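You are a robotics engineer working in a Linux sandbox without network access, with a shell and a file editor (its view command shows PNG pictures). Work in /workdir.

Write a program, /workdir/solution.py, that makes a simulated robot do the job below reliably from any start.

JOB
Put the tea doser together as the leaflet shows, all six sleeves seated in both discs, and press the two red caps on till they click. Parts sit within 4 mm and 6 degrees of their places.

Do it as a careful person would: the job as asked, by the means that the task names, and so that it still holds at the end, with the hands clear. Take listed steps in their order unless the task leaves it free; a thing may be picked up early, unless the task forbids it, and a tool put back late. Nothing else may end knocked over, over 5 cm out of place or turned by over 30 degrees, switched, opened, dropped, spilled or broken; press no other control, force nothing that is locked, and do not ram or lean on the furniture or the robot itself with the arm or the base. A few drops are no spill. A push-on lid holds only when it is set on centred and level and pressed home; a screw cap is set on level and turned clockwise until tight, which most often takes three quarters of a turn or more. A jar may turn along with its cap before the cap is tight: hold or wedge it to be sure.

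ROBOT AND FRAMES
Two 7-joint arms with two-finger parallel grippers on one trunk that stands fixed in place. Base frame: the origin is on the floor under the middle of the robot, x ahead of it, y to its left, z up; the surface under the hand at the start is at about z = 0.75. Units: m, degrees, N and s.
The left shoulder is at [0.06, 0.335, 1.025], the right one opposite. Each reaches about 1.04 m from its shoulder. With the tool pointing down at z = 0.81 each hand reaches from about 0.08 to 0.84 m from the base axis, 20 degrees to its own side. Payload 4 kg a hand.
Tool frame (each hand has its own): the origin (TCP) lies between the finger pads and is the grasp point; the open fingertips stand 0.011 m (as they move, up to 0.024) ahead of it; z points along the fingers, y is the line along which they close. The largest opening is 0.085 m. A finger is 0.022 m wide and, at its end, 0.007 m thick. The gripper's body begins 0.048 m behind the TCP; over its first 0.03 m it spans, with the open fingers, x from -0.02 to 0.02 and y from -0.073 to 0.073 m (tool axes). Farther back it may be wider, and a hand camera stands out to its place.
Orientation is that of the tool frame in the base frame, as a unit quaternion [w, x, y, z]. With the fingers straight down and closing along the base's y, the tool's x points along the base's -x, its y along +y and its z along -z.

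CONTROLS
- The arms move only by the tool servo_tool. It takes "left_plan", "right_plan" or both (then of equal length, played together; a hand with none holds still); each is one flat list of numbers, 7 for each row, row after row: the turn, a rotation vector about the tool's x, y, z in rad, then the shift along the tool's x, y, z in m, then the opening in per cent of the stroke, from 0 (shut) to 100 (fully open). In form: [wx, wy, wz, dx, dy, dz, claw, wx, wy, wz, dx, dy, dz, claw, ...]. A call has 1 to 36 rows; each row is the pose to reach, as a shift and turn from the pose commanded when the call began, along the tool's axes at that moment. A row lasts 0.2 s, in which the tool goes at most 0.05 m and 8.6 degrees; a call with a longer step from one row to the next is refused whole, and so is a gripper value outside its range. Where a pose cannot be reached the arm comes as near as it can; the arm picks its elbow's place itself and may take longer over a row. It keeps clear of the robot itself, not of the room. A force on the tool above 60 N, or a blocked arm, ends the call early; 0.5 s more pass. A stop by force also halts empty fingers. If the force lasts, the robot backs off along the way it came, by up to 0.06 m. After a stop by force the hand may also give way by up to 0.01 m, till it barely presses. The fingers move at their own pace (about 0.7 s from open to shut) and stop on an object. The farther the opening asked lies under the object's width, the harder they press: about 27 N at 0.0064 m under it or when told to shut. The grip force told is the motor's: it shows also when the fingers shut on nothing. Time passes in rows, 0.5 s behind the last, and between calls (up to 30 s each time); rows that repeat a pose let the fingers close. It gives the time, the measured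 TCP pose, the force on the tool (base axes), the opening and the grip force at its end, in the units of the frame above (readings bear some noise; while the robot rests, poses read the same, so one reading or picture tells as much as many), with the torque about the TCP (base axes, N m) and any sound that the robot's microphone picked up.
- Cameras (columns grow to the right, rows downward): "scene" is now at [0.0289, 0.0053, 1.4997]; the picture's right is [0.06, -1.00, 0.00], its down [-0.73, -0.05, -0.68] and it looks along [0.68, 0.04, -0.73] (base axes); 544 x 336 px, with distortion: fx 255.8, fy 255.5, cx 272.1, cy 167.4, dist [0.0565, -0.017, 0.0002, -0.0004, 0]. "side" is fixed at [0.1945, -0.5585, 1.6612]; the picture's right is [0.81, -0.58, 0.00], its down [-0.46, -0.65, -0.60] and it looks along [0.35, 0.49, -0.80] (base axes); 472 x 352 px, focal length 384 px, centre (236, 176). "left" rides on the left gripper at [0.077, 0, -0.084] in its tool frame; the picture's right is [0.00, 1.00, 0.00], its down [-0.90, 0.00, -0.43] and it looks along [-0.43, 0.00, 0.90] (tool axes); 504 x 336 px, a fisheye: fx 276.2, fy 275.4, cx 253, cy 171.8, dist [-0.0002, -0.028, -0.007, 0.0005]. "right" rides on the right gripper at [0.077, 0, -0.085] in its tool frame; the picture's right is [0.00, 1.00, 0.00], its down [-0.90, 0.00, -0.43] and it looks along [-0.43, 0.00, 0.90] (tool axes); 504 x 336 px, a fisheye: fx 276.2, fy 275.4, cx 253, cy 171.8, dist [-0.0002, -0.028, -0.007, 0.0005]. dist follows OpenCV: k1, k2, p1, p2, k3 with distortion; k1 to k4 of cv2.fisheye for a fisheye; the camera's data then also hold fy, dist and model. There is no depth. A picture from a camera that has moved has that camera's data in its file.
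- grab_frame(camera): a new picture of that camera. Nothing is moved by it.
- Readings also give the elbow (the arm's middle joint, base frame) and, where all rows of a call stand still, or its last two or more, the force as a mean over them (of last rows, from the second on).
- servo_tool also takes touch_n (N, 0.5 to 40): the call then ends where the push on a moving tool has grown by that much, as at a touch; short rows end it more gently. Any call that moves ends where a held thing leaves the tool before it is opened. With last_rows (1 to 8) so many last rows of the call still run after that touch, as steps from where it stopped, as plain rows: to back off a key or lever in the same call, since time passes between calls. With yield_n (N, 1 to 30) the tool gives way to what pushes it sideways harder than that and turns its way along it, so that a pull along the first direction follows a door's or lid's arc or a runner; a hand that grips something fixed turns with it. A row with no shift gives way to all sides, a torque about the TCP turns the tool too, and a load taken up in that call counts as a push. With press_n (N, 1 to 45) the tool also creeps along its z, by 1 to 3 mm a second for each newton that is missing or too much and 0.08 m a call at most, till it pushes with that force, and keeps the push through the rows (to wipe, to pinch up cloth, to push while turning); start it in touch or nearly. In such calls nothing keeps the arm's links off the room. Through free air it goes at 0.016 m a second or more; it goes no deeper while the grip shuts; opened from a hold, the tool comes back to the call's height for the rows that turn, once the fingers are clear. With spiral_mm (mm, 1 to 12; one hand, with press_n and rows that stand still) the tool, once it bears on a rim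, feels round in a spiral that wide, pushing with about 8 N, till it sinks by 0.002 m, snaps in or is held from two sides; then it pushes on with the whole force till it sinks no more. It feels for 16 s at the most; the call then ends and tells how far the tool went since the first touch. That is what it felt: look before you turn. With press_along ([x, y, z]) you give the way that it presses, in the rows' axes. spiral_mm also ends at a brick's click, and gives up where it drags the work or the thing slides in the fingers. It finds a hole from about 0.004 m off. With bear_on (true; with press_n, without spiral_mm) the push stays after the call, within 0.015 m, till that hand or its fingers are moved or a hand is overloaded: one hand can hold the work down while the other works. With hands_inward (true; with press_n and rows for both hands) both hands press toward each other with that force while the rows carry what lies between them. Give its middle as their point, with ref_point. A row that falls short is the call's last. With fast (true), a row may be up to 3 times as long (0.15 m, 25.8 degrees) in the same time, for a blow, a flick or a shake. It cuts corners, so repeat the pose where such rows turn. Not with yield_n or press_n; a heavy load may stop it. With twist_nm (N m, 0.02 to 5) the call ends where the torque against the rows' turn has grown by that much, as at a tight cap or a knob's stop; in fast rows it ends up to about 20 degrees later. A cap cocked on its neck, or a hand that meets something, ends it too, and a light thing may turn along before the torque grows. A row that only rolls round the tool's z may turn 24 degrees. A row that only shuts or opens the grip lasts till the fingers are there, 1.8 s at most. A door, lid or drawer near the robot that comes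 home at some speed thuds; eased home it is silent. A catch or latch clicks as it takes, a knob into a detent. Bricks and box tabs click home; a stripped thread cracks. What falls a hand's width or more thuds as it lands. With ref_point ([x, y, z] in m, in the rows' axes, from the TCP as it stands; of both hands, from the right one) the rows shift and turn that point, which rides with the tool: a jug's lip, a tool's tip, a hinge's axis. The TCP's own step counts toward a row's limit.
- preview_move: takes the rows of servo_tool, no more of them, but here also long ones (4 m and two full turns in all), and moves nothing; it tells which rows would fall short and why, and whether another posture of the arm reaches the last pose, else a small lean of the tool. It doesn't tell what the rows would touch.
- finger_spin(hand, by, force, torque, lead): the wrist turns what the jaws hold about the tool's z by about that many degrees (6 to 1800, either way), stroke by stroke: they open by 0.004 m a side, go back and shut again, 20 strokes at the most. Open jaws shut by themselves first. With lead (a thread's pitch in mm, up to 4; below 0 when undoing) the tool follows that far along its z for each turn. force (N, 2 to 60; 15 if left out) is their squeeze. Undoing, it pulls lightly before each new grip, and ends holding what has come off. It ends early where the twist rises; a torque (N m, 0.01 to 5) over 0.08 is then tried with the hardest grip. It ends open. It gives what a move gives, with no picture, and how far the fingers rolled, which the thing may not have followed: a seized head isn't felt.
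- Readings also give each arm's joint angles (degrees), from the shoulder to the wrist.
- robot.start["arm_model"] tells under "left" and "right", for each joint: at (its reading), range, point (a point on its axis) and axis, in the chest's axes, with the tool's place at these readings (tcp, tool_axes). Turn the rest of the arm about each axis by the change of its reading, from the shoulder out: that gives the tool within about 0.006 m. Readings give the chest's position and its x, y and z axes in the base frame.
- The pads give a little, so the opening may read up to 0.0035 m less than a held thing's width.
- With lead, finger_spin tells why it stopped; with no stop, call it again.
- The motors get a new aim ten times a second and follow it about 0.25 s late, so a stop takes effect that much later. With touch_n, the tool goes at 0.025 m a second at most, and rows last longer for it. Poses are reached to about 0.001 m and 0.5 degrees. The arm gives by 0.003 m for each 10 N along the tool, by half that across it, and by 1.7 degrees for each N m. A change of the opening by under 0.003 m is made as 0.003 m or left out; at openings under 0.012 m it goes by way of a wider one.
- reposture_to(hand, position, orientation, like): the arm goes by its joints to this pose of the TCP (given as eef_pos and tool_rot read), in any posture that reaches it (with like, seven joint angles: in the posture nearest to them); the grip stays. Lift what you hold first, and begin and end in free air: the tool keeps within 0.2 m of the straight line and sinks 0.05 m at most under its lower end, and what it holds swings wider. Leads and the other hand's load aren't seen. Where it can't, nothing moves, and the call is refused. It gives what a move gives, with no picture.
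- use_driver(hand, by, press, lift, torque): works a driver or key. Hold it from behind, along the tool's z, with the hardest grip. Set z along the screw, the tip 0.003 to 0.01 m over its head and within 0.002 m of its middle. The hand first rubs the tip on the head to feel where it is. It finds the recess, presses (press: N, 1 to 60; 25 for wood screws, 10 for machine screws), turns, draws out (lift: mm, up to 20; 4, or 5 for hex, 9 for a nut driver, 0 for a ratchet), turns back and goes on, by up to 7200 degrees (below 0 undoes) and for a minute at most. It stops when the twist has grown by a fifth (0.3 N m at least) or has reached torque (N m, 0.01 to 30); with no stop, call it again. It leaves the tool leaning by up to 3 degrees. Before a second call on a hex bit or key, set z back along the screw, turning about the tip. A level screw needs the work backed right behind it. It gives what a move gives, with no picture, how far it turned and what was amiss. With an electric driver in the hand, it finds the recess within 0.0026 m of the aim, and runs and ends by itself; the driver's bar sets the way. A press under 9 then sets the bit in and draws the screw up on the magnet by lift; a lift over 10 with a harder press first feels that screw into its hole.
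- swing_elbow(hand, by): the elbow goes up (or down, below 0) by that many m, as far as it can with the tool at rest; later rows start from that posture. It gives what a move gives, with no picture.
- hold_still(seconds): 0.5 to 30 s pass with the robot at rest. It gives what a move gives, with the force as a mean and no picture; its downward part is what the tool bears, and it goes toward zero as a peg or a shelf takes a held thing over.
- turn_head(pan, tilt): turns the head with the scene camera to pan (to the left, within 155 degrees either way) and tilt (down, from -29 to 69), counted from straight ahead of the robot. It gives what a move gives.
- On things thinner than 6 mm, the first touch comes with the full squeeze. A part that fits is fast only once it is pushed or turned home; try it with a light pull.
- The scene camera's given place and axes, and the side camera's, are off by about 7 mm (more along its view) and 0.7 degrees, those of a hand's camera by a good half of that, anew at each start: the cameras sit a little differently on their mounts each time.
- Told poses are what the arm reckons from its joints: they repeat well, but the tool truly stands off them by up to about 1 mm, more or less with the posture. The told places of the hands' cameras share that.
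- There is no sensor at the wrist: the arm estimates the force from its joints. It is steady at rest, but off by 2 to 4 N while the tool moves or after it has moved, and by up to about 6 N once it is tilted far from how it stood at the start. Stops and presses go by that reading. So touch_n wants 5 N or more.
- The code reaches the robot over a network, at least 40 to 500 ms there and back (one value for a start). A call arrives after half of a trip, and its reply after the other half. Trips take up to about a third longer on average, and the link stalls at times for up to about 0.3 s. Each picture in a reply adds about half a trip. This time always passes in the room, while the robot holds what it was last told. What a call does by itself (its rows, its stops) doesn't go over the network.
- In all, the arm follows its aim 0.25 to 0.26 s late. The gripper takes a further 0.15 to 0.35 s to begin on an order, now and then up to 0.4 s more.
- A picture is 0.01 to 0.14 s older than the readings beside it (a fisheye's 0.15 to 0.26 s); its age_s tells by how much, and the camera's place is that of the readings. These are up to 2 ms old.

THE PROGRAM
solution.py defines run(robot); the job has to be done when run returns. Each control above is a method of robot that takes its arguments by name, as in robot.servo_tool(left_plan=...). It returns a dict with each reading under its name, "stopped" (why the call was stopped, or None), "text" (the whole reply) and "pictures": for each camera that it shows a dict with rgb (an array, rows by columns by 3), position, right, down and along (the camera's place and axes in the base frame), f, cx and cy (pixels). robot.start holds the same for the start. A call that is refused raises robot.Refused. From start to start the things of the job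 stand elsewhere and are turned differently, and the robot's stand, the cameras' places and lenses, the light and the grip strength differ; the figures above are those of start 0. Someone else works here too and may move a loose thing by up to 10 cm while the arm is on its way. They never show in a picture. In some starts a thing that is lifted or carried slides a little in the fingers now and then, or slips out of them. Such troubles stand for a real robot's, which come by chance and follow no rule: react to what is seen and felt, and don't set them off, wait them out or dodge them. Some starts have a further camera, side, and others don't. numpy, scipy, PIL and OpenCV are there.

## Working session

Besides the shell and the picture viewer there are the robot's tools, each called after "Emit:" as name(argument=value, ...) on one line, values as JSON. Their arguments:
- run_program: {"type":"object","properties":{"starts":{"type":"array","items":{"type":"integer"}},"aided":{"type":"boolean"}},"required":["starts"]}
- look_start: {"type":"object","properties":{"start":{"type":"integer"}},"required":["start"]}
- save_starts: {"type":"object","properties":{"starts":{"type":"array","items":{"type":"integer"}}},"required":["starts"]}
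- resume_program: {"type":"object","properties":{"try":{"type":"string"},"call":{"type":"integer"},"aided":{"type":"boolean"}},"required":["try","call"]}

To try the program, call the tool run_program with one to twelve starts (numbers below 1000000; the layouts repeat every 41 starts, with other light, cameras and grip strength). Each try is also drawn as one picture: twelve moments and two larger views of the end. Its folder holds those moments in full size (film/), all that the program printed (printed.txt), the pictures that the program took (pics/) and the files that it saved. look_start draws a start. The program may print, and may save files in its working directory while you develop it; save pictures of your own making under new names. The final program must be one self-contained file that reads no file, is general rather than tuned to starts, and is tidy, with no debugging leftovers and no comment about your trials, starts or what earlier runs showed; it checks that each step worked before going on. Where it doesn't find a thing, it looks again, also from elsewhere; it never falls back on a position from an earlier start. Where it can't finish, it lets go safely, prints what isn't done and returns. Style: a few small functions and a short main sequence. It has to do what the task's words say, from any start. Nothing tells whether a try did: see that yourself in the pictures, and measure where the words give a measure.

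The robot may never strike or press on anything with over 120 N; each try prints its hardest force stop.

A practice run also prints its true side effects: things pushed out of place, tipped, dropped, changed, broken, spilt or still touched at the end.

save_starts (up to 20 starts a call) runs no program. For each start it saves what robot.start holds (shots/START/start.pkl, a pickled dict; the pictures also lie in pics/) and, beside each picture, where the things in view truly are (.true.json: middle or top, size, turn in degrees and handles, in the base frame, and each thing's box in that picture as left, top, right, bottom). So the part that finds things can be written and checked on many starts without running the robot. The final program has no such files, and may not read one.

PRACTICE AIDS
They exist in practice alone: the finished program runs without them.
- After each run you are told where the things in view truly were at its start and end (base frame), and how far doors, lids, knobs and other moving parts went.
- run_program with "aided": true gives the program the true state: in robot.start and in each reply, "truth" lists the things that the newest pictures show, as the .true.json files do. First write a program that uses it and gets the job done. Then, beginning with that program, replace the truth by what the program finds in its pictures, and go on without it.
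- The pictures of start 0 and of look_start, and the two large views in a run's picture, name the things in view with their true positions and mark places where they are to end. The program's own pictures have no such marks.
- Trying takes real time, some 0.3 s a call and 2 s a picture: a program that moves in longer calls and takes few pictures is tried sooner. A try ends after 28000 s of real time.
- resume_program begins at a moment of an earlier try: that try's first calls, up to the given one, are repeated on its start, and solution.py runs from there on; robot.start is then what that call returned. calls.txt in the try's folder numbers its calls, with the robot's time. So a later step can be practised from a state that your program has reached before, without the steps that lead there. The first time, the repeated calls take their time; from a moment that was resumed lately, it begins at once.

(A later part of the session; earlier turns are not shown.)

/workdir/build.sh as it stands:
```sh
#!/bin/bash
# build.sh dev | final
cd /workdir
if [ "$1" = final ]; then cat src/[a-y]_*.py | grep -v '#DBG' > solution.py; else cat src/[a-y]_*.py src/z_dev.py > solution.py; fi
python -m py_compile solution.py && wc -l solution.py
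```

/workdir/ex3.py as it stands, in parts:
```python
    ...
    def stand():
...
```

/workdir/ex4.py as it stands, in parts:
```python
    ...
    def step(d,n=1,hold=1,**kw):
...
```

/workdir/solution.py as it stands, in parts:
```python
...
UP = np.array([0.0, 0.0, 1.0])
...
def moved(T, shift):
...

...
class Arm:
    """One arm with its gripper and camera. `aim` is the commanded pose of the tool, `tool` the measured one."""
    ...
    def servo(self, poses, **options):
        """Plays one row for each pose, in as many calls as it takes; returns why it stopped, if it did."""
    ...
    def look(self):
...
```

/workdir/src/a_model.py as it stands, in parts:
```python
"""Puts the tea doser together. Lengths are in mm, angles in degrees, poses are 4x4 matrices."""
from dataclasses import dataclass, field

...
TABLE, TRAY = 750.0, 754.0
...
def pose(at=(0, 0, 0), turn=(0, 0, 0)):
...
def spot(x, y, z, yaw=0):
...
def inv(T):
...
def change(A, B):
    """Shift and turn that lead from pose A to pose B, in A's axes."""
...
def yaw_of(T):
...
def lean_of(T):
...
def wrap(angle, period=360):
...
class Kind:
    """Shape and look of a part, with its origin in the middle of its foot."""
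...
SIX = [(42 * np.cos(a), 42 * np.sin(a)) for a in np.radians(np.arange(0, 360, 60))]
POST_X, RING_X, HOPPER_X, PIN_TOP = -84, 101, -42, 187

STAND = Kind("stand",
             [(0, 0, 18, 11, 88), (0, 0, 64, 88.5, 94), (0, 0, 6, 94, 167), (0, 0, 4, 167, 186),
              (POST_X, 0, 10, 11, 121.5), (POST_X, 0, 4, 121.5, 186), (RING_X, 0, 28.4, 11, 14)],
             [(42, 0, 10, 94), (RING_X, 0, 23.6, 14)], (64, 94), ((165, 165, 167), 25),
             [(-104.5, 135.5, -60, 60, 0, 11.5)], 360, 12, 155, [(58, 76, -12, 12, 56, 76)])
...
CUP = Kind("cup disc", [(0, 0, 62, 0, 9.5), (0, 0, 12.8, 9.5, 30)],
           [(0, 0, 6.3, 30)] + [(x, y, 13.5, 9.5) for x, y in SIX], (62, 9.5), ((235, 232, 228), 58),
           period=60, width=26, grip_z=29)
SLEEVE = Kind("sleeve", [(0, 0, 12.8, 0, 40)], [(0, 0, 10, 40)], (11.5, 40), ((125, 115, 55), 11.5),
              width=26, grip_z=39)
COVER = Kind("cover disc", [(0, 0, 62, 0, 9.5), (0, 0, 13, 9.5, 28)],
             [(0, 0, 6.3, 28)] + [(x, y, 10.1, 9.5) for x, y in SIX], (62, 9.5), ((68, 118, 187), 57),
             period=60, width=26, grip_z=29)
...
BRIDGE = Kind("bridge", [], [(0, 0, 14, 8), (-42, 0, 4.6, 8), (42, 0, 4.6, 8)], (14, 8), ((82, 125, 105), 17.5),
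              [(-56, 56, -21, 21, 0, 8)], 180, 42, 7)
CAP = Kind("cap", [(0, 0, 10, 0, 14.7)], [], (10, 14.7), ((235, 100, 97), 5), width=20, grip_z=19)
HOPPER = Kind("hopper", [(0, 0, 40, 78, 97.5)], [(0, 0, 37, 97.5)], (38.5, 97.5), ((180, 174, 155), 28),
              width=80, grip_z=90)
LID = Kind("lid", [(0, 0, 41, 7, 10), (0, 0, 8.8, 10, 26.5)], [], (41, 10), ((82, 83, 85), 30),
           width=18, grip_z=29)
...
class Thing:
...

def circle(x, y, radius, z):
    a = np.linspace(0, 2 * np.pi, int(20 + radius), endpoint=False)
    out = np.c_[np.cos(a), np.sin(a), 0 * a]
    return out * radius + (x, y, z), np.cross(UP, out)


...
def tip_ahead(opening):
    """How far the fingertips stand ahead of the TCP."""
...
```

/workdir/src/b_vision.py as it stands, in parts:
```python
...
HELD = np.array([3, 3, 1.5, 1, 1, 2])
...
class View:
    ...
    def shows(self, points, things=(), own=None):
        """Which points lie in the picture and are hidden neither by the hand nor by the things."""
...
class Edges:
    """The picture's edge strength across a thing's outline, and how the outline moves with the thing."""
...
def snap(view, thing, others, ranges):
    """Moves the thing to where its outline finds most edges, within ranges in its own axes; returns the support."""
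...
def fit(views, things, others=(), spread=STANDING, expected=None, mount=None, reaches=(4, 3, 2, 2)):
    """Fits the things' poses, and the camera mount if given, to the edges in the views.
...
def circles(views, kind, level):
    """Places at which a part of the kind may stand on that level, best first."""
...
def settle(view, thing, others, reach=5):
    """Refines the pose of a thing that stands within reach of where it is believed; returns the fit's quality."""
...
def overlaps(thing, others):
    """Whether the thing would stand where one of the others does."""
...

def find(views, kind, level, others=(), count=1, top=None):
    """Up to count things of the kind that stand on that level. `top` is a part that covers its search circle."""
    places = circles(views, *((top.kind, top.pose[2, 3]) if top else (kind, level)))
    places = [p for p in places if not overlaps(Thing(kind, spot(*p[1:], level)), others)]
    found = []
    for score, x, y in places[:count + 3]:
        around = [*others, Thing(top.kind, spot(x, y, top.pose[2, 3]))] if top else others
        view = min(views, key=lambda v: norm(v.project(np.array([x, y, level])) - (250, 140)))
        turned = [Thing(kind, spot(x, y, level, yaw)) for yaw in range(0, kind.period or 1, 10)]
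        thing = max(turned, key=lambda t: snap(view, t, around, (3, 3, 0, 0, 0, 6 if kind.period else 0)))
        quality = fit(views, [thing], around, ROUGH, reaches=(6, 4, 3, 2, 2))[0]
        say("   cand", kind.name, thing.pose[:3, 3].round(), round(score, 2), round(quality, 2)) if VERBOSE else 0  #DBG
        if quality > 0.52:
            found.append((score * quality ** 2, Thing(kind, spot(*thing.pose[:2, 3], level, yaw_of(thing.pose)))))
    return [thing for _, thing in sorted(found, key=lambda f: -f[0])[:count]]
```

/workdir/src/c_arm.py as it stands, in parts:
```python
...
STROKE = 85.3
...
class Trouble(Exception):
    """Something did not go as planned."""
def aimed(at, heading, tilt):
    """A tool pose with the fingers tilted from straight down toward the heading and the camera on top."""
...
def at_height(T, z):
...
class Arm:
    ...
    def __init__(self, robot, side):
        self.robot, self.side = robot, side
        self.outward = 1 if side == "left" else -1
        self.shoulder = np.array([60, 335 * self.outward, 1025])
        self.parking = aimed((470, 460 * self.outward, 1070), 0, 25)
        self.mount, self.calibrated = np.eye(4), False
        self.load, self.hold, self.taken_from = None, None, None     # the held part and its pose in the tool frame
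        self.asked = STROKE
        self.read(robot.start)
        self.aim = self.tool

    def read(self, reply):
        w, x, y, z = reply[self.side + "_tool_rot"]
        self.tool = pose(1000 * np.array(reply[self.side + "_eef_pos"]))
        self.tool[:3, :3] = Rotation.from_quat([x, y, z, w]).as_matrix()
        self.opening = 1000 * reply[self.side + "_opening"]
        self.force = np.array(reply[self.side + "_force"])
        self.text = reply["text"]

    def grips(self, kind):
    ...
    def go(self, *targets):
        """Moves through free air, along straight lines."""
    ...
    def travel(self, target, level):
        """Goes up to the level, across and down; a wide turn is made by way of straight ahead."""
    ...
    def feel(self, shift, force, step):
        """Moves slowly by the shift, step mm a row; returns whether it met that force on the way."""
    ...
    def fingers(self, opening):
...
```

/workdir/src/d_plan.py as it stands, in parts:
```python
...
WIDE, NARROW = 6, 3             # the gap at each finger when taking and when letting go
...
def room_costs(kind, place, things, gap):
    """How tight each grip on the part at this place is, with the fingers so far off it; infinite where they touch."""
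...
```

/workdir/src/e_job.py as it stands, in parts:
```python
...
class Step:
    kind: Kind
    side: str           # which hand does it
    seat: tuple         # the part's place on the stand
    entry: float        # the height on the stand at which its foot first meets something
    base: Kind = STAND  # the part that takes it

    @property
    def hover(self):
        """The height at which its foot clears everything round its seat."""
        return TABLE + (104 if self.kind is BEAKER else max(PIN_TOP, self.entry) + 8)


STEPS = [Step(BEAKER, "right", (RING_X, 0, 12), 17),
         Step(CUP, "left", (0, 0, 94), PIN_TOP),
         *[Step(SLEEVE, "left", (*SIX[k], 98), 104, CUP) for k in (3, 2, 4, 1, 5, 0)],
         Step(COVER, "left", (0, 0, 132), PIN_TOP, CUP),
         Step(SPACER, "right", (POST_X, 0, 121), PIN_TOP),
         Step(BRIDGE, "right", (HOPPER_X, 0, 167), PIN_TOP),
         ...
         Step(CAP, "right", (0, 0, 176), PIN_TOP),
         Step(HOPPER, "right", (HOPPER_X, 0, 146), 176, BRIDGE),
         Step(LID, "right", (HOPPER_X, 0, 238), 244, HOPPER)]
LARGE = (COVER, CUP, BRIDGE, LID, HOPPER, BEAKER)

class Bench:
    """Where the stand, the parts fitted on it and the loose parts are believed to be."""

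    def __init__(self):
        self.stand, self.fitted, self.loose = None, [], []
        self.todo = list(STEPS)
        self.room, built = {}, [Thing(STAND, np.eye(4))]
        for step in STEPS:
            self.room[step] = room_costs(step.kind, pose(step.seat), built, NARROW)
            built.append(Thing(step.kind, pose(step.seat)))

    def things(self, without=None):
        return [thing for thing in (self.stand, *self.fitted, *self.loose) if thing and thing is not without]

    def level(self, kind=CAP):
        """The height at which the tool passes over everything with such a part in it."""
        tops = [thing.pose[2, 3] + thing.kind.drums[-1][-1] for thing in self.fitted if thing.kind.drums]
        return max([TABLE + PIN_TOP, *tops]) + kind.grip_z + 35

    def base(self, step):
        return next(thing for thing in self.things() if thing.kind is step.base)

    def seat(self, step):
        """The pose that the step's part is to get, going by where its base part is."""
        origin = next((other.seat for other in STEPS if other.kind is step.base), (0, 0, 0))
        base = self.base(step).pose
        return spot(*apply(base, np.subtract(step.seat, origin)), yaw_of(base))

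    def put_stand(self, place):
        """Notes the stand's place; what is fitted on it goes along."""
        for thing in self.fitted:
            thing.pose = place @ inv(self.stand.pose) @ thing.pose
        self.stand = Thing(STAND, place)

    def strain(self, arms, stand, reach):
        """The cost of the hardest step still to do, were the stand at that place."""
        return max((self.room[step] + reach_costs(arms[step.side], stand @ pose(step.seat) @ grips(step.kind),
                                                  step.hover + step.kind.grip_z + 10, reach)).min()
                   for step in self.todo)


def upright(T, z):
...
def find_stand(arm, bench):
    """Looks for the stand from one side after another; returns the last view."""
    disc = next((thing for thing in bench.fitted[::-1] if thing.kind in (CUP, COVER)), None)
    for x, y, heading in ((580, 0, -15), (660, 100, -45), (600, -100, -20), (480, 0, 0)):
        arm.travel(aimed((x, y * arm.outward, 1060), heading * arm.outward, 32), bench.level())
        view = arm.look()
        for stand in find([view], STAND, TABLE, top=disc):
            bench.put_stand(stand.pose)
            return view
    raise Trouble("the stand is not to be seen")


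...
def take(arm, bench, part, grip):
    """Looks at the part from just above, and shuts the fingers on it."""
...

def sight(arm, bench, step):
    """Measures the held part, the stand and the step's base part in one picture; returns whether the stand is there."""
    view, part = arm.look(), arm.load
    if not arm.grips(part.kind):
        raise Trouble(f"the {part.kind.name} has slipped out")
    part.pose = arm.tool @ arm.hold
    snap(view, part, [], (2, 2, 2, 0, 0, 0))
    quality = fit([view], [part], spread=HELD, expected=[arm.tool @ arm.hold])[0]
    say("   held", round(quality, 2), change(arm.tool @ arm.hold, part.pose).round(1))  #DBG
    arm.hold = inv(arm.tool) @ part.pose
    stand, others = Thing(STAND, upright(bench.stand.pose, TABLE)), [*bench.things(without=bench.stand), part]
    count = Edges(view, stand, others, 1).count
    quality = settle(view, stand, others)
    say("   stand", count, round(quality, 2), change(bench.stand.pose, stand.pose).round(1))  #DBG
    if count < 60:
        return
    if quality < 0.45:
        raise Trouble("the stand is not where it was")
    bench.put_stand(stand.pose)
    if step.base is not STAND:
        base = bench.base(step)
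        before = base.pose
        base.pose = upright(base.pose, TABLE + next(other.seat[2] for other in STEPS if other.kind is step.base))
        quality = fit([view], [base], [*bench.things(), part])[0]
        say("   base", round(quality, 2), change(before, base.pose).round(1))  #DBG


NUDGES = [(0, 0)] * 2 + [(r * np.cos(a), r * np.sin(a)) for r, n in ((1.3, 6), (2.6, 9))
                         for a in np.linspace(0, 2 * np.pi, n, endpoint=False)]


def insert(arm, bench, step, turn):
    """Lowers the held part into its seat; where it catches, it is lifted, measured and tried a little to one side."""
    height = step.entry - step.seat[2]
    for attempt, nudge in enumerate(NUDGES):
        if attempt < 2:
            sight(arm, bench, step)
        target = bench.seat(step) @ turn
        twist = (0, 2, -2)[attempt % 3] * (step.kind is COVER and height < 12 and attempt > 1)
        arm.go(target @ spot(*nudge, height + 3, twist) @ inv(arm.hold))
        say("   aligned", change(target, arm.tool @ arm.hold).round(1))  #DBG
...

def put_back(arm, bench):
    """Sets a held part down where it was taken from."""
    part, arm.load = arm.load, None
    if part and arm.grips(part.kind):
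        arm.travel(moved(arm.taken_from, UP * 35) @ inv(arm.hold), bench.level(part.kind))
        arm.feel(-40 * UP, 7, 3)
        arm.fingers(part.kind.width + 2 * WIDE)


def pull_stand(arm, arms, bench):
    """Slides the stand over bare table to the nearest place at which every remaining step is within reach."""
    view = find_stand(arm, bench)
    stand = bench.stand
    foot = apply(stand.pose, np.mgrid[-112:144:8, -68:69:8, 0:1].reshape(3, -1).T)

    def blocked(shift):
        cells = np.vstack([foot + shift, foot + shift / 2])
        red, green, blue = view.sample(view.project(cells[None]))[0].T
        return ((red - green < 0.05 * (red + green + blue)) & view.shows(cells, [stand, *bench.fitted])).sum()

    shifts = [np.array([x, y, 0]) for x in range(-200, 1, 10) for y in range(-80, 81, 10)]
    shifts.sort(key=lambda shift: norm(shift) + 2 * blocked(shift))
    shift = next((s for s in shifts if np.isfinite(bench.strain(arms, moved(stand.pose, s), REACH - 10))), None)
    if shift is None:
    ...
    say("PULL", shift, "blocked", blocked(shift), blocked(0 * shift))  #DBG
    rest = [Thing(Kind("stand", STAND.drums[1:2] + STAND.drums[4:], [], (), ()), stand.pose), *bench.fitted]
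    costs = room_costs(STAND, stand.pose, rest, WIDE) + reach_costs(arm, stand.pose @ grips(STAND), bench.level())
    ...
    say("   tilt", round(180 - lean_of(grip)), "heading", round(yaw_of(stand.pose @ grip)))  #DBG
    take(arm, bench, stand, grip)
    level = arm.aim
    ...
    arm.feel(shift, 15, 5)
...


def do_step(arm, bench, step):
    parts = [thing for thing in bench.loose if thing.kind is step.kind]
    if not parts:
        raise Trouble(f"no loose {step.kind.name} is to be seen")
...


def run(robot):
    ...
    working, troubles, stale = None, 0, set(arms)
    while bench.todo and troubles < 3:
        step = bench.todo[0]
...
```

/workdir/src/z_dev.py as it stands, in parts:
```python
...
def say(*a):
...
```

```bash
cd /workdir && sed -E "s/'press_along': \[[^]]*\]/along/" runs/016_start12/log.txt | cut -c1-230
```

```text
      servo right 11 {'touch_n': 6} at [706.7  45.3 969.9] miss [ 4.4 -0.1 -8.9 -0.1  0.5 -0.1] F [0.7 1.1 1.4] open 0.0 TOUCH t=602.7 ["stopped in row 11 (right hand): the force on the tool changed by as much as was asked; the co
      servo right 30 {'press_n': 45, along} at [707.   45.4 968.9] miss [-0.2  0.1  1.  -0.2  1.7  0.2] F [-1.2  0.3  1.8] open 0.0 STOP stopped in row 30 (right hand): the arm was blocked; the commanded pose is now the measured o
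      servo right 8 {} at [ 707.7   45.1 1027. ] miss [-0.5  0.6  1.9  0.1  0.  -0.1] F [ 0.3  1.4 -1.5] open 0.0  t=612.0 ['stops so far: 1'] {'stops so far': 1}
      servo right 4 {} at [706.7  45.2 985. ] miss [ 0.1 -0.   0.1 -0.2 -0.   0.2] F [-0.5  0.5 -0.7] open 0.0  t=613.5 ['stops so far: 1'] {'stops so far': 1}
      servo right 11 {'touch_n': 6} at [706.3  45.7 968.9] miss [ 3.8 -0.6 -8.  -0.1 -0.   0.2] F [0.3 1.5 1.8] open 0.0 TOUCH t=616.1 ['stops so far: 1', "stopped in row 10 (right hand): the force on the tool changed by as much a
      servo right 30 {'press_n': 38, along} at [706.1  45.3 968.3] miss [-0.6  0.2  0.4 -0.3  1.6 -0. ] F [-12.3  -6.3  37.6] open 0.0  t=622.7 ['stops so far: 1'] {'stops so far': 1}
      servo right 8 {} at [706.4  45.4 990.9] miss [-16.2   0.2  34.4  -0.    0.   -0. ] F [-0.5 -0.5 -2.2] open 0.0  t=625.0 ['stops so far: 1'] {'stops so far': 1}
      servo right 3 {} at [706.3  45.4 985.4] miss [ 0.1 -0.4 -0.4 -0.1 -0.  -0.3] F [-0.8  1.2 -1.3] open 0.0  t=626.2 ['stops so far: 1'] {'stops so far': 1}
      servo right 11 {'touch_n': 6} at [706.4  44.9 968.9] miss [ 3.5  0.2 -8.1 -0.  -0.1 -0.2] F [0.8 1.2 1.4] open 0.0 TOUCH t=628.9 ['stops so far: 1', "stopped in row 11 (right hand): the force on the tool changed by as much a
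      servo right 30 {'press_n': 45} at [739.5  66.3 916.5] miss [13.5  1.1 64.1  0.1  0.8  0.1] F [ 5.8  2.6 18.4] open 0.0  t=635.6 ['stops so far: 1'] {'stops so far': 1}
      servo right 8 {} at [735.   64.2 956.1] miss [ 0.5  0.2 80.6  0.1  0.1  0. ] F [ 0.5  0.9 -0.6] open 0.0  t=637.8 ['stops so far: 1'] {'stops so far': 1}
      servo right 4 {} at [706.4  44.7 984.6] miss [-0.5  0.2  0.2 -0.   0.   0.2] F [ 0.8  1.4 -1.2] open 0.0  t=639.3 ['stops so far: 1'] {'stops so far': 1}
      servo right 4 {} at [710.1  47.6 985.1] miss [-0.3 -0.1 -0.4  0.1 -0.2 -0.3] F [-1.2  0.  -0.5] open 0.0  t=640.9 ['stops so far: 1'] {'stops so far': 1}
      servo right 11 {'touch_n': 6} at [710.   47.6 968.5] miss [ 1.9 -0.1 -8.4  0.1 -0.1 -0.2] F [-0.6 -0.5  1.8] open 0.0 TOUCH t=643.7 ['stops so far: 1', "stopped in row 11 (right hand): the force on the tool changed by as muc
      servo right 30 {'press_n': 45, along} at [710.5  47.8 968.5] miss [ 0.5  0.1  0.1 -0.2  1.6  0.2] F [-0.6  0.8  2.6] open 0.0 STOP stopped in row 30 (right hand): the arm was blocked; the commanded pose is now the measured o
      servo right 8 {} at [ 711.1   47.5 1026.5] miss [-0.3  0.6  2.   0.   0.  -0.1] F [-0.2  0.8 -1. ] open 0.0  t=653.1 ['stops so far: 2'] {'stops so far': 2}
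      servo right 4 {} at [710.5  47.8 985.3] miss [ 0.2 -0.  -0.4  0.  -0.1  0.3] F [1.2 0.  0.6] open 0.0  t=654.5 ['stops so far: 2'] {'stops so far': 2}
```

```bash
cd /workdir && sed -n '312,318p' runs/013_start12/calls.txt; cat src/[a-y]_*.py > solution.py && cat >> solution.py <<'EOF'

def run(robot):
    arm = Arm(robot, "right"); arm.asked = 13
    arm.look()
    for k in range(10):
        arm.servo([moved(arm.aim, -UP*2)]*3)
    arm.look()
EOF
cat src/z_dev.py >> solution.py
```

```text
312 588.8 s servo_tool
313 589.0 s grab_frame
314 590.3 s servo_tool
315 592.3 s servo_tool
316 594.1 s servo_tool
317 595.3 s servo_tool
318 596.6 s servo_tool
```

Emit:
resume_program(try="013_start12", call=315, aided=true)

```text
start 12: the program ran to its end; ended at 605 s after 12 calls; force stops 0; side effects: doser cap0 is still touched; picture: runs/017_start12/film.png
truly, at the start (base frame, m): doser stand middle [0.608, 0.064, 0.844], turned 169.0 degrees; cup disc middle [0.616, 0.268, 0.769], turned -72.0 degrees; cover disc middle [0.607, 0.422, 0.768], turned -72.0 degrees; dosing sleeve middle [0.501, 0.462, 0.774], turned -87.0 degrees; dosing sleeve middle [0.504, 0.413, 0.774], turned -87.0 degrees; dosing sleeve middle [0.506, 0.364, 0.774], turned -87.0 degrees; dosing sleeve middle [0.509, 0.315, 0.774], turned -87.0 degrees; dosing sleeve middle [0.512, 0.266, 0.774], turned -87.0 degrees; dosing sleeve middle [0.515, 0.217, 0.774], turned -87.0 degrees; spacer middle [0.53, -0.285, 0.777], turned -89.0 degrees; hopper bridge middle [0.529, -0.192, 0.77], turned -89.0 degrees; hopper middle [0.638, -0.167, 0.803], turned -89.0 degrees; hopper lid middle [0.64, -0.277, 0.768], turned -89.0 degrees; catch beaker middle [0.641,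 -0.375, 0.778], turned -89.0 degrees; retaining cap middle [0.531, -0.335, 0.762], turned -89.0 degrees; retaining cap middle [0.531, -0.385, 0.762], turned -89.0 degrees
truly, at the end (base frame, m): doser stand middle [0.608, 0.064, 0.844], turned 169.0 degrees; cup disc middle [0.624, 0.061, 0.859], turned -73.0 degrees; cover disc middle [0.624, 0.061, 0.896], turned -131.0 degrees; dosing sleeve middle [0.584, 0.071, 0.868], turned -81.0 degrees; dosing sleeve middle [0.612, 0.101, 0.868], turned -180.0 degrees; dosing sleeve middle [0.595, 0.03, 0.868], turned -26.0 degrees; dosing sleeve middle [0.653, 0.092, 0.868], turned -105.0 degrees; dosing sleeve middle [0.637, 0.02, 0.868], turned -119.0 degrees; dosing sleeve middle [0.666, 0.051, 0.868], turned -60.0 degrees; spacer middle [0.707, 0.046, 0.894], turned -10.0 degrees; hopper bridge middle [0.665, 0.053, 0.921], turned 169.0 degrees; hopper middle [0.638, -0.167, 0.803], turned -89.0 degrees; hopper lid middle [0.64, -0.277, 0.768], turned -89.0 degrees; catch beaker middle [0.525, 0.079, 0.786], turned -85.0 degrees; retaining cap middle [0.707, 0.045, 0.935], turned -100.0 degrees; retaining cap middle [0.531, -0.385, 0.762], turned -89.0 degrees
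```

```bash
cd /workdir && grep -v -E 'TRUTH (dos|cup|cov|hop|catch|spac)' runs/017_start12/log.txt | cut -c1-200
```

```text
      [pic 1 ]
      servo right 3 {} at [703.9  43.1 965.7] miss [ 1.   0.2 -2.3  0.1  0.1  0. ] F [0.1 1.6 2.4] open 19.9  t=593.7  
      servo right 3 {} at [703.6  42.9 961.1] miss [-0.5  0.2 -0.1  0.   0.   0. ] F [ 0.3  0.6 -0.2] open 19.9  t=595.0  
      servo right 3 {} at [703.7  43.  959.6] miss [-0.1  0.1 -0.5  0.   0.   0. ] F [ 0.5  0.2 -0.1] open 19.9  t=596.2  
      servo right 3 {} at [703.7  42.9 958.2] miss [ 0.1  0.2 -1.1  0.   0.   0. ] F [1.3 0.9 0.8] open 19.9  t=597.4  
      servo right 3 {} at [703.9  43.  957.7] miss [ 0.9  0.3 -2.3 -0.   0.1 -0. ] F [1.5 0.6 2.8] open 19.9  t=598.6  
      servo right 3 {} at [703.8  43.4 957.6] miss [ 1.8 -0.1 -4.   0.1  0.3 -0.1] F [1.  1.  4.9] open 19.9  t=599.9  
      servo right 3 {} at [703.8  43.6 957.6] miss [ 2.8 -0.3 -5.8 -0.1  0.2 -0. ] F [ 0.  -0.3  7.1] open 19.9  t=601.1  
      servo right 3 {} at [703.7  43.5 957.6] miss [ 3.5 -0.3 -7.6  0.   0.4 -0.1] F [0.1 0.5 7.9] open 19.9  t=602.3  
      servo right 3 {} at [703.7  43.5 957.5] miss [ 4.3 -0.3 -9.3  0.   0.5 -0.1] F [-0.4  0.1 10.1] open 19.9  t=603.5  
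      servo right 3 {} at [703.6  43.5 957.5] miss [  5.1  -0.3 -11.2   0.1   0.6  -0.1] F [-0.9 -0.3 11.9] open 19.9  t=604.8  
      [pic 12 ]
      TRUTH retaining cap (0.707, 0.045, 0.935) -100.0 1 [0.926, 0.944]
```

```bash
cd /workdir
python - <<'EOF'
import re
def sub(path, old, new, count=1):
    s=open(path).read()
    assert old in s, (path, old)
    open(path,'w').write(s.replace(old,new,count))
sub('src/a_model.py','from dataclasses import dataclass, field','from dataclasses import dataclass, field, replace')
# find without top
sub('src/b_vision.py','''def find(views, kind, level, others=(), count=1, top=None):
    """Up to count things of the kind that stand on that level. `top` is a part that covers its search circle."""
    places = circles(views, *((top.kind, top.pose[2, 3]) if top else (kind, level)))
    places = [p for p in places if not overlaps(Thing(kind, spot(*p[1:], level)), others)]
    found = []
    for score, x, y in places[:count + 3]:
        around = [*others, Thing(top.kind, spot(x, y, top.pose[2, 3]))] if top else others
''','''def find(views, kind, level, others=(), count=1):
    """Up to count things of the kind that stand on that level."""
    places = [p for p in circles(views, kind, level) if not overlaps(Thing(kind, spot(*p[1:], level)), others)]
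    found = []
    for score, x, y in places[:count + 3]:
''')
sub('src/b_vision.py','snap(view, t, around,','snap(view, t, others,')
sub('src/b_vision.py','fit(views, [thing], around,','fit(views, [thing], others,')
sub('src/c_arm.py','''        self.text = reply["text"]
''','''        self.clicked |= any(word in str(reply.get("heard")) for word in ("click", "snap"))
''')
sub('src/c_arm.py','''        self.asked = STROKE
        self.read''','''        self.asked, self.clicked = STROKE, False
        self.read''')
s=open('src/e_job.py').read()
s=s.replace('''Step(HOPPER, "right", (HOPPER_X, 0, 146), 176, BRIDGE),
         Step(LID, "right", (HOPPER_X, 0, 238), 244, HOPPER)]''','''Step(HOPPER, "right", (HOPPER_X, 0, 143), 176),
         Step(LID, "right", (HOPPER_X, 0, 234), 241)]''')
s=s.replace('''    base: Kind = STAND  # the part that takes it
''','''    on_cup: bool = False        # whether its place turns with the cup disc
''').replace('104, CUP)','104, True)').replace('PIN_TOP, CUP)','PIN_TOP, True)')
a=s.index('    def base(self, step):'); b=s.index('    def strain(self')
s=s[:a]+'''    def cup(self):
        return next(thing for thing in self.fitted if thing.kind is CUP)

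    def seat(self, step):
        """The pose that the step's part is to get."""
        base = upright(self.cup().pose if step.on_cup else self.stand.pose, TABLE)
        return base @ pose(step.seat)

    def riders(self, base):
        return [thing for thing in self.fitted if base is self.stand or thing.kind in (SLEEVE, COVER)]

    def whole(self, base):
        """The stand or the cup disc with all that it carries, as one rigid thing."""
        kind = base.kind
        for rider in self.riders(base):
            x, y, z = (inv(base.pose) @ rider.pose)[:3, 3]
            kind = replace(kind, drums=kind.drums + [np.add(drum, (x, y, 0, z, z)) for drum in rider.kind.drums],
                           boxes=kind.boxes + [np.add(box, (x, x, y, y, z, z)) for box in rider.kind.boxes])
            if rider.kind in (CUP, COVER):
                kind = replace(kind, key=np.add(rider.kind.key, (0, z)), colour=rider.kind.colour)
        return Thing(kind, upright(base.pose, TABLE + CUP_Z * (base.kind is CUP)))

    def put(self, base, place):
        """Notes the place of the stand or the cup disc; what it carries goes along."""
        shift = place @ inv(base.pose)
        for thing in (base, *self.riders(base)):
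            thing.pose = shift @ thing.pose

'''+s[b:]
s=s.replace('Step(CUP, "left", (0, 0, 94), PIN_TOP)','Step(CUP, "left", (0, 0, CUP_Z), PIN_TOP)')
s=s.replace('''        self.stand, self.fitted, self.loose = None, [], []''','''        self.stand, self.fitted, self.loose = Thing(STAND, spot(0, 0, TABLE)), [], []''')
s=s.replace('if thing and thing is not without','if thing is not without')
s=s.replace('''    disc = next((thing for thing in bench.fitted[::-1] if thing.kind in (CUP, COVER)), None)
''','').replace('''        for stand in find([view], STAND, TABLE, top=disc):
            bench.put_stand(stand.pose)''','''        for stand in find([view], bench.whole(bench.stand).kind, TABLE):
            bench.put(bench.stand, stand.pose)''')
a=s.index('def sight('); b=s.index('def put_back(')
s=s[:a]+'''def sight(arm, bench, step):
    """Measures the held part and its seat in one picture."""
    view, part = arm.look(), arm.load
    if not arm.grips(part.kind):
        raise Trouble(f"the {part.kind.name} has slipped out")
    part.pose = arm.tool @ arm.hold
    snap(view, part, [], (2, 2, 0, 0, 0, 0))
    quality = fit([view], [part], spread=HELD, expected=[arm.tool @ arm.hold])[0]
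    say("   held", round(quality, 2), change(arm.tool @ arm.hold, part.pose).round(1))  #DBG
    arm.hold = inv(arm.tool) @ part.pose
    for base in [bench.stand, bench.cup()] if step.on_cup else [bench.stand]:
        whole = bench.whole(base)
        others = [thing for thing in bench.things(without=base) if thing not in bench.riders(base)] + [part]
        quality = settle(view, whole, others)
        say("   base", base.kind.name, Edges(view, whole, others, 1).count, round(quality, 2), change(base.pose, whole.pose).round(1))  #DBG
        if quality > 0.45:
            bench.put(base, whole.pose)
        elif Edges(view, whole, others, 1).count > 60:
            raise Trouble(f"the {base.kind.name} is not where it was")


NUDGES = [(0, 0)] * 2 + [(r * np.cos(a), r * np.sin(a)) for r, n in ((1.3, 6), (2.6, 9))
                         for a in np.linspace(0, 2 * np.pi, n, endpoint=False)]


def insert(arm, bench, step, turn):
    """Lowers the held part into its seat; where it catches, it is lifted and tried again a little to one side."""
    height = step.entry - step.seat[2]
    for attempt, nudge in enumerate(NUDGES):
        target = bench.seat(step) @ turn
        twist = (0, 2, -2)[attempt % 3] * (step.kind is COVER and height < 12 and attempt > 1)
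        arm.go(target @ spot(*nudge, height + 3, twist) @ inv(arm.hold))
        say("   aligned", change(target, arm.tool @ arm.hold).round(1))  #DBG
        if not arm.feel(-UP * (height + 23), 10, 2.5):
            raise Trouble(f"the {step.kind.name} meets no seat")
        height = (arm.tool @ arm.hold - target)[2, 3]
        say("   down", attempt, change(target, arm.tool @ arm.hold).round(1))  #DBG
        if height < 2.5:
            return
        if attempt % 7 == 0:
            arm.go(moved(arm.aim, UP * 8))
            sight(arm, bench, step)
    raise Trouble(f"the {step.kind.name} does not go into its place")


def place(arm, bench, step, turn):
    """Carries the held part to its seat and leaves it there. `turn` is how it will be turned from the seat's pose."""
    kind, part = step.kind, arm.load

    def over_seat(level):
        return at_height(bench.seat(step) @ turn, level) @ inv(arm.hold)

    stage = at_height(over_seat(0), bench.level(kind))
    stage = moved(stage, spot(0, 0, 0, yaw_of(stage))[:3, 0] * -(25 + 1.6 * (56 if kind is BRIDGE else kind.key[0])))
    arm.travel(stage, bench.level(kind))
    sight(arm, bench, step)
    arm.go(over_seat(step.hover))
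    sight(arm, bench, step)
    if step.hover > TABLE + step.entry + 10:
        arm.go(over_seat(step.hover))
        if arm.feel(UP * (TABLE + step.entry + 6 - step.hover), 10, 5):
            raise Trouble(f"something is in the way of the {kind.name}")
        sight(arm, bench, step)
    arm.clicked = False
    insert(arm, bench, step, turn)
    if kind is COVER:
        skew = wrap(yaw_of(bench.stand.pose) - yaw_of(bench.seat(step)), 60)
        say("   skew", round(skew, 1))  #DBG
        arm.go(arm.aim @ arm.hold @ spot(0, 0, 0.5, skew) @ inv(arm.hold))
        bench.put(bench.cup(), bench.cup().pose @ spot(0, 0, 0, skew))
    part.pose, arm.load = bench.seat(step), None
    arm.fingers(kind.width + 2 * NARROW)
    arm.go(moved(arm.aim, UP * (step.hover - part.pose[2, 3])))
    before = part.pose
    quality = settle(arm.look(), part, bench.things(), 3)
    say("   SEATED", step.kind.name, round(quality, 2), change(before, part.pose).round(1))  #DBG
    bench.fitted.append(Thing(kind, bench.seat(step)))
    if kind is CAP:
        press(arm, part)
    arm.go(stage)


def press(arm, cap):
    """Pushes the cap home with the shut fingertips, straight down and ever harder, till it clicks."""
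    over = aimed(cap.pose[:3, 3] + UP * 30, yaw_of(arm.aim), 180 - lean_of(arm.aim)) @ pose((10, 0, -tip_ahead(0)))
    arm.go(moved(over, UP * 5))
    arm.fingers(0)
    arm.go(over)
    rest = arm.force
    arm.feel(-28 * UP, 6, 2.5)
    for force in (15, 22, 30, 45):
        if not arm.clicked:
            aside = (arm.force - rest) * (0.4, 0.4, 0)
            arm.servo([moved(arm.aim, aside)] * 8, press_n=force, press_along=(-over[2, :3]).tolist())
            say("   press", force, (arm.force - rest).round(1), (arm.tool[:3, 3] - over[:3, 3]).round(1), arm.clicked)  #DBG
    arm.servo([moved(arm.aim, UP * z) for z in (10, 20, 30, 45, 60, 75, 75)])
    arm.aim = arm.tool
    if not arm.clicked:
        raise Trouble("the cap does not click")


'''+s[b:]
s=s.replace('''    stand = bench.stand
    foot''','''    stand = Thing(STAND, bench.stand.pose)
    foot''').replace('''    take(arm, bench, stand, grip)''','''    take(arm, bench, bench.stand, grip)''')
s=s.replace('troubles < 3','troubles < 5')
open('src/e_job.py','w').write(s)
sub('src/a_model.py','POST_X, RING_X, HOPPER_X, PIN_TOP = -84, 101, -42, 187','POST_X, RING_X, HOPPER_X, CUP_Z, PIN_TOP = -84, 101, -42, 94, 187')
EOF
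./build.sh dev
```

```text
946 solution.py
```

```bash
cd /workdir && python - <<'EOF'
def sub(path, old, new, count=1):
    s=open(path).read()
    assert old in s, (path, old)
    open(path,'w').write(s.replace(old,new,count))
sub('src/a_model.py','''def circle(x, y, radius, z):''','''def joined(kind, riders):
    """The shape of a part together with the things that it carries, which are given in its frame."""
    for rider in riders:
        x, y, z = rider.pose[:3, 3]
        kind = replace(kind, drums=kind.drums + [np.add(drum, (x, y, 0, z, z)) for drum in rider.kind.drums],
                       boxes=kind.boxes + [np.add(box, (x, x, y, y, z, z)) for box in rider.kind.boxes])
        if rider.kind in (CUP, COVER):
            kind = replace(kind, key=np.add(rider.kind.key, (0, z)), colour=rider.kind.colour)
    return kind


def circle(x, y, radius, z):''')
s=open('src/e_job.py').read()
s=s.replace('Step(CUP, "left", (0, 0, CUP_Z), PIN_TOP)','Step(CUP, "left", (0, 0, CUP_Z), PIN_TOP, True)').replace('on_cup','turning').replace('whether its place turns with the cup disc','whether it turns with the discs')
a=s.index('class Bench:'); b=s.index('    def strain(self')
s=s[:a]+'''class Bench:
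    """What has been done, and where the doser and the loose parts are believed to be."""

    def __init__(self):
        self.todo, self.done, self.loose = list(STEPS), [], []
        self.doser = Thing(STAND, spot(0, 0, TABLE))
        self.twist = 0          # how far the discs are turned from the stand
        parts = [Thing(STAND, np.eye(4))] + [Thing(step.kind, pose(step.seat)) for step in STEPS]
        self.room = {step: room_costs(step.kind, pose(step.seat), parts[:k + 1], NARROW) for k, step in enumerate(STEPS)}

    def things(self, without=None):
        return [thing for thing in (self.doser, *self.loose) if thing is not without]

    def level(self, kind=CAP):
        """The height at which the tool passes over everything with such a part in it."""
        return TABLE + max(drum[4] for drum in self.doser.kind.drums) + kind.grip_z + 36

    def seat(self, step):
        """The pose that the step's part is to get."""
        return upright(self.doser.pose, TABLE) @ spot(0, 0, 0, self.twist * step.turning) @ pose(step.seat)

    def fitted(self, frame):
        return [Thing(step.kind, inv(frame) @ self.seat(step)) for step in self.done]

    def reshape(self):
        self.doser.kind = joined(STAND, self.fitted(upright(self.doser.pose, TABLE)))

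'''+s[b:]
s=s.replace('''        for stand in find([view], bench.whole(bench.stand).kind, TABLE):
            bench.put(bench.stand, stand.pose)''','''        for doser in find([view], bench.doser.kind, TABLE):
            bench.doser = doser''')
a=s.index('    for base in [bench.stand'); b=s.index('NUDGES =')
s=s[:a]+'''    doser = Thing(bench.doser.kind, upright(bench.doser.pose, TABLE))
    count = Edges(view, doser, [part], 1).count
    quality = settle(view, doser, [part])
    say("   doser", count, round(quality, 2), change(bench.doser.pose, doser.pose).round(1))  #DBG
    if quality > 0.45:
        bench.doser = doser
    elif count > 60:
        raise Trouble("the stand is not where it was")
    if step.kind in (SLEEVE, COVER):
        place = bench.seat(STEPS[1])
        cup = Thing(joined(CUP, bench.fitted(place)[2:]), place)
        quality = settle(view, cup, [part, Thing(STAND, doser.pose)], 3)
        say("   cup", round(quality, 2), change(place, cup.pose).round(1), "twist", round(bench.twist, 1))  #DBG
        if quality > 0.45:
            bench.doser.pose = moved(bench.doser.pose, (cup.pose - place)[:3, 3])
            bench.twist += yaw_of(inv(place) @ cup.pose)
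            bench.reshape()


'''+s[b:]
s=s.replace('''        skew = wrap(yaw_of(bench.stand.pose) - yaw_of(bench.seat(step)), 60)
        say("   skew", round(skew, 1))  #DBG
        arm.go(arm.aim @ arm.hold @ spot(0, 0, 0.5, skew) @ inv(arm.hold))
        bench.put(bench.cup(), bench.cup().pose @ spot(0, 0, 0, skew))
''','''        arm.go(arm.aim @ arm.hold @ spot(0, 0, 0.5, -bench.twist) @ inv(arm.hold))
        bench.twist = 0
''')
s=s.replace('''    bench.fitted.append(Thing(kind, bench.seat(step)))
    if kind is CAP:
        press(arm, part)
    arm.go(stage)
''','''    if kind is CAP:
        press(arm, part)
    bench.done.append(bench.todo.pop(0))
    bench.reshape()
    arm.go(stage)
''').replace('''            do_step(arm, bench, step)
            bench.todo.pop(0)
''','''            do_step(arm, bench, step)
''')
s=s.replace('''    stand = Thing(STAND, bench.stand.pose)
    foot''','''    stand = Thing(bench.doser.kind, bench.doser.pose)
    foot''').replace('view.shows(cells, [stand, *bench.fitted])','view.shows(cells, [stand])')
s=s.replace('''[Thing(Kind("stand", STAND.drums[1:2] + STAND.drums[4:], [], (), ()), stand.pose), *bench.fitted]''','''[Thing(replace(stand.kind, drums=stand.kind.drums[1:2] + stand.kind.drums[4:]), stand.pose)]''')
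s=s.replace('bench.stand','bench.doser')
s=s.replace("for t in [bench.doser] + bench.loose if t.kind in kinds + [STAND]]","for t in [bench.doser] + bench.loose if t.kind in kinds or t is bench.doser]")
open('src/e_job.py','w').write(s)
EOF
./build.sh dev; grep -n 'fitted\|\.base\|\.put(' src/e_job.py
```

```text
943 solution.py
53:    def fitted(self, frame):
57:        self.doser.kind = joined(STAND, self.fitted(upright(self.doser.pose, TABLE)))
158:        cup = Thing(joined(CUP, bench.fitted(place)[2:]), place)
```

Emit:
run_program(starts=[2], aided=true)

```text
start 2: the program ran to its end; ended at 643 s after 342 calls; force stops 0; side effects: none; picture: runs/018_start2/film.png
truly, at the start (base frame, m): doser stand middle [0.774, 0.057, 0.844], turned -4.0 degrees; cup disc middle [0.713, 0.242, 0.769], turned -73.0 degrees; cover disc middle [0.707, 0.396, 0.768], turned -73.0 degrees; dosing sleeve middle [0.601, 0.437, 0.774], turned -88.0 degrees; dosing sleeve middle [0.603, 0.388, 0.774], turned -88.0 degrees; dosing sleeve middle [0.605, 0.339, 0.774], turned -88.0 degrees; dosing sleeve middle [0.607, 0.29, 0.774], turned -88.0 degrees; dosing sleeve middle [0.609, 0.241, 0.774], turned -88.0 degrees; dosing sleeve middle [0.61, 0.193, 0.774], turned -88.0 degrees; spacer middle [0.644, -0.319, 0.777], turned -98.0 degrees; hopper bridge middle [0.657, -0.227, 0.77], turned -98.0 degrees; hopper middle [0.77, -0.221, 0.803], turned -98.0 degrees; hopper lid middle [0.754, -0.329, 0.768], turned -98.0 degrees; catch beaker middle [0.739, -0.426, 0.778], turned -98.0 degrees; retaining cap middle [0.637, -0.369, 0.762], turned -98.0 degrees; retaining cap middle [0.629, -0.418, 0.762], turned -98.0 degrees
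truly, at the end (base frame, m): doser stand middle [0.673, -0.012, 0.844], turned 8.0 degrees; cup disc middle [0.658, -0.014, 0.859], turned -112.0 degrees; cover disc middle [0.657, -0.015, 0.896], turned -111.0 degrees; dosing sleeve middle [0.7, -0.008, 0.868], turned -101.0 degrees; dosing sleeve middle [0.683, -0.047, 0.868], turned -145.0 degrees; dosing sleeve middle [0.673, 0.025, 0.868], turned 179.0 degrees; dosing sleeve middle [0.642, -0.054, 0.868], turned -95.0 degrees; dosing sleeve middle [0.631, 0.018, 0.868], turned 176.0 degrees; dosing sleeve middle [0.616, -0.021, 0.868], turned -40.0 degrees; spacer middle [0.573, -0.027, 0.894], turned -71.0 degrees; hopper bridge middle [0.616, -0.02, 0.921], turned -171.0 degrees; hopper middle [0.616, -0.021, 0.942], turned -80.0 degrees; hopper lid middle [0.616, -0.02, 0.998], turned -70.0 degrees; catch beaker middle [0.757, 0.001, 0.786], turned -77.0 degrees; retaining cap middle [0.574, -0.027, 0.934], turned -72.0 degrees; retaining cap middle [0.657, -0.015, 0.934], turned -59.0 degrees
beaker there is no way to handle the beaker
left to do: []
```

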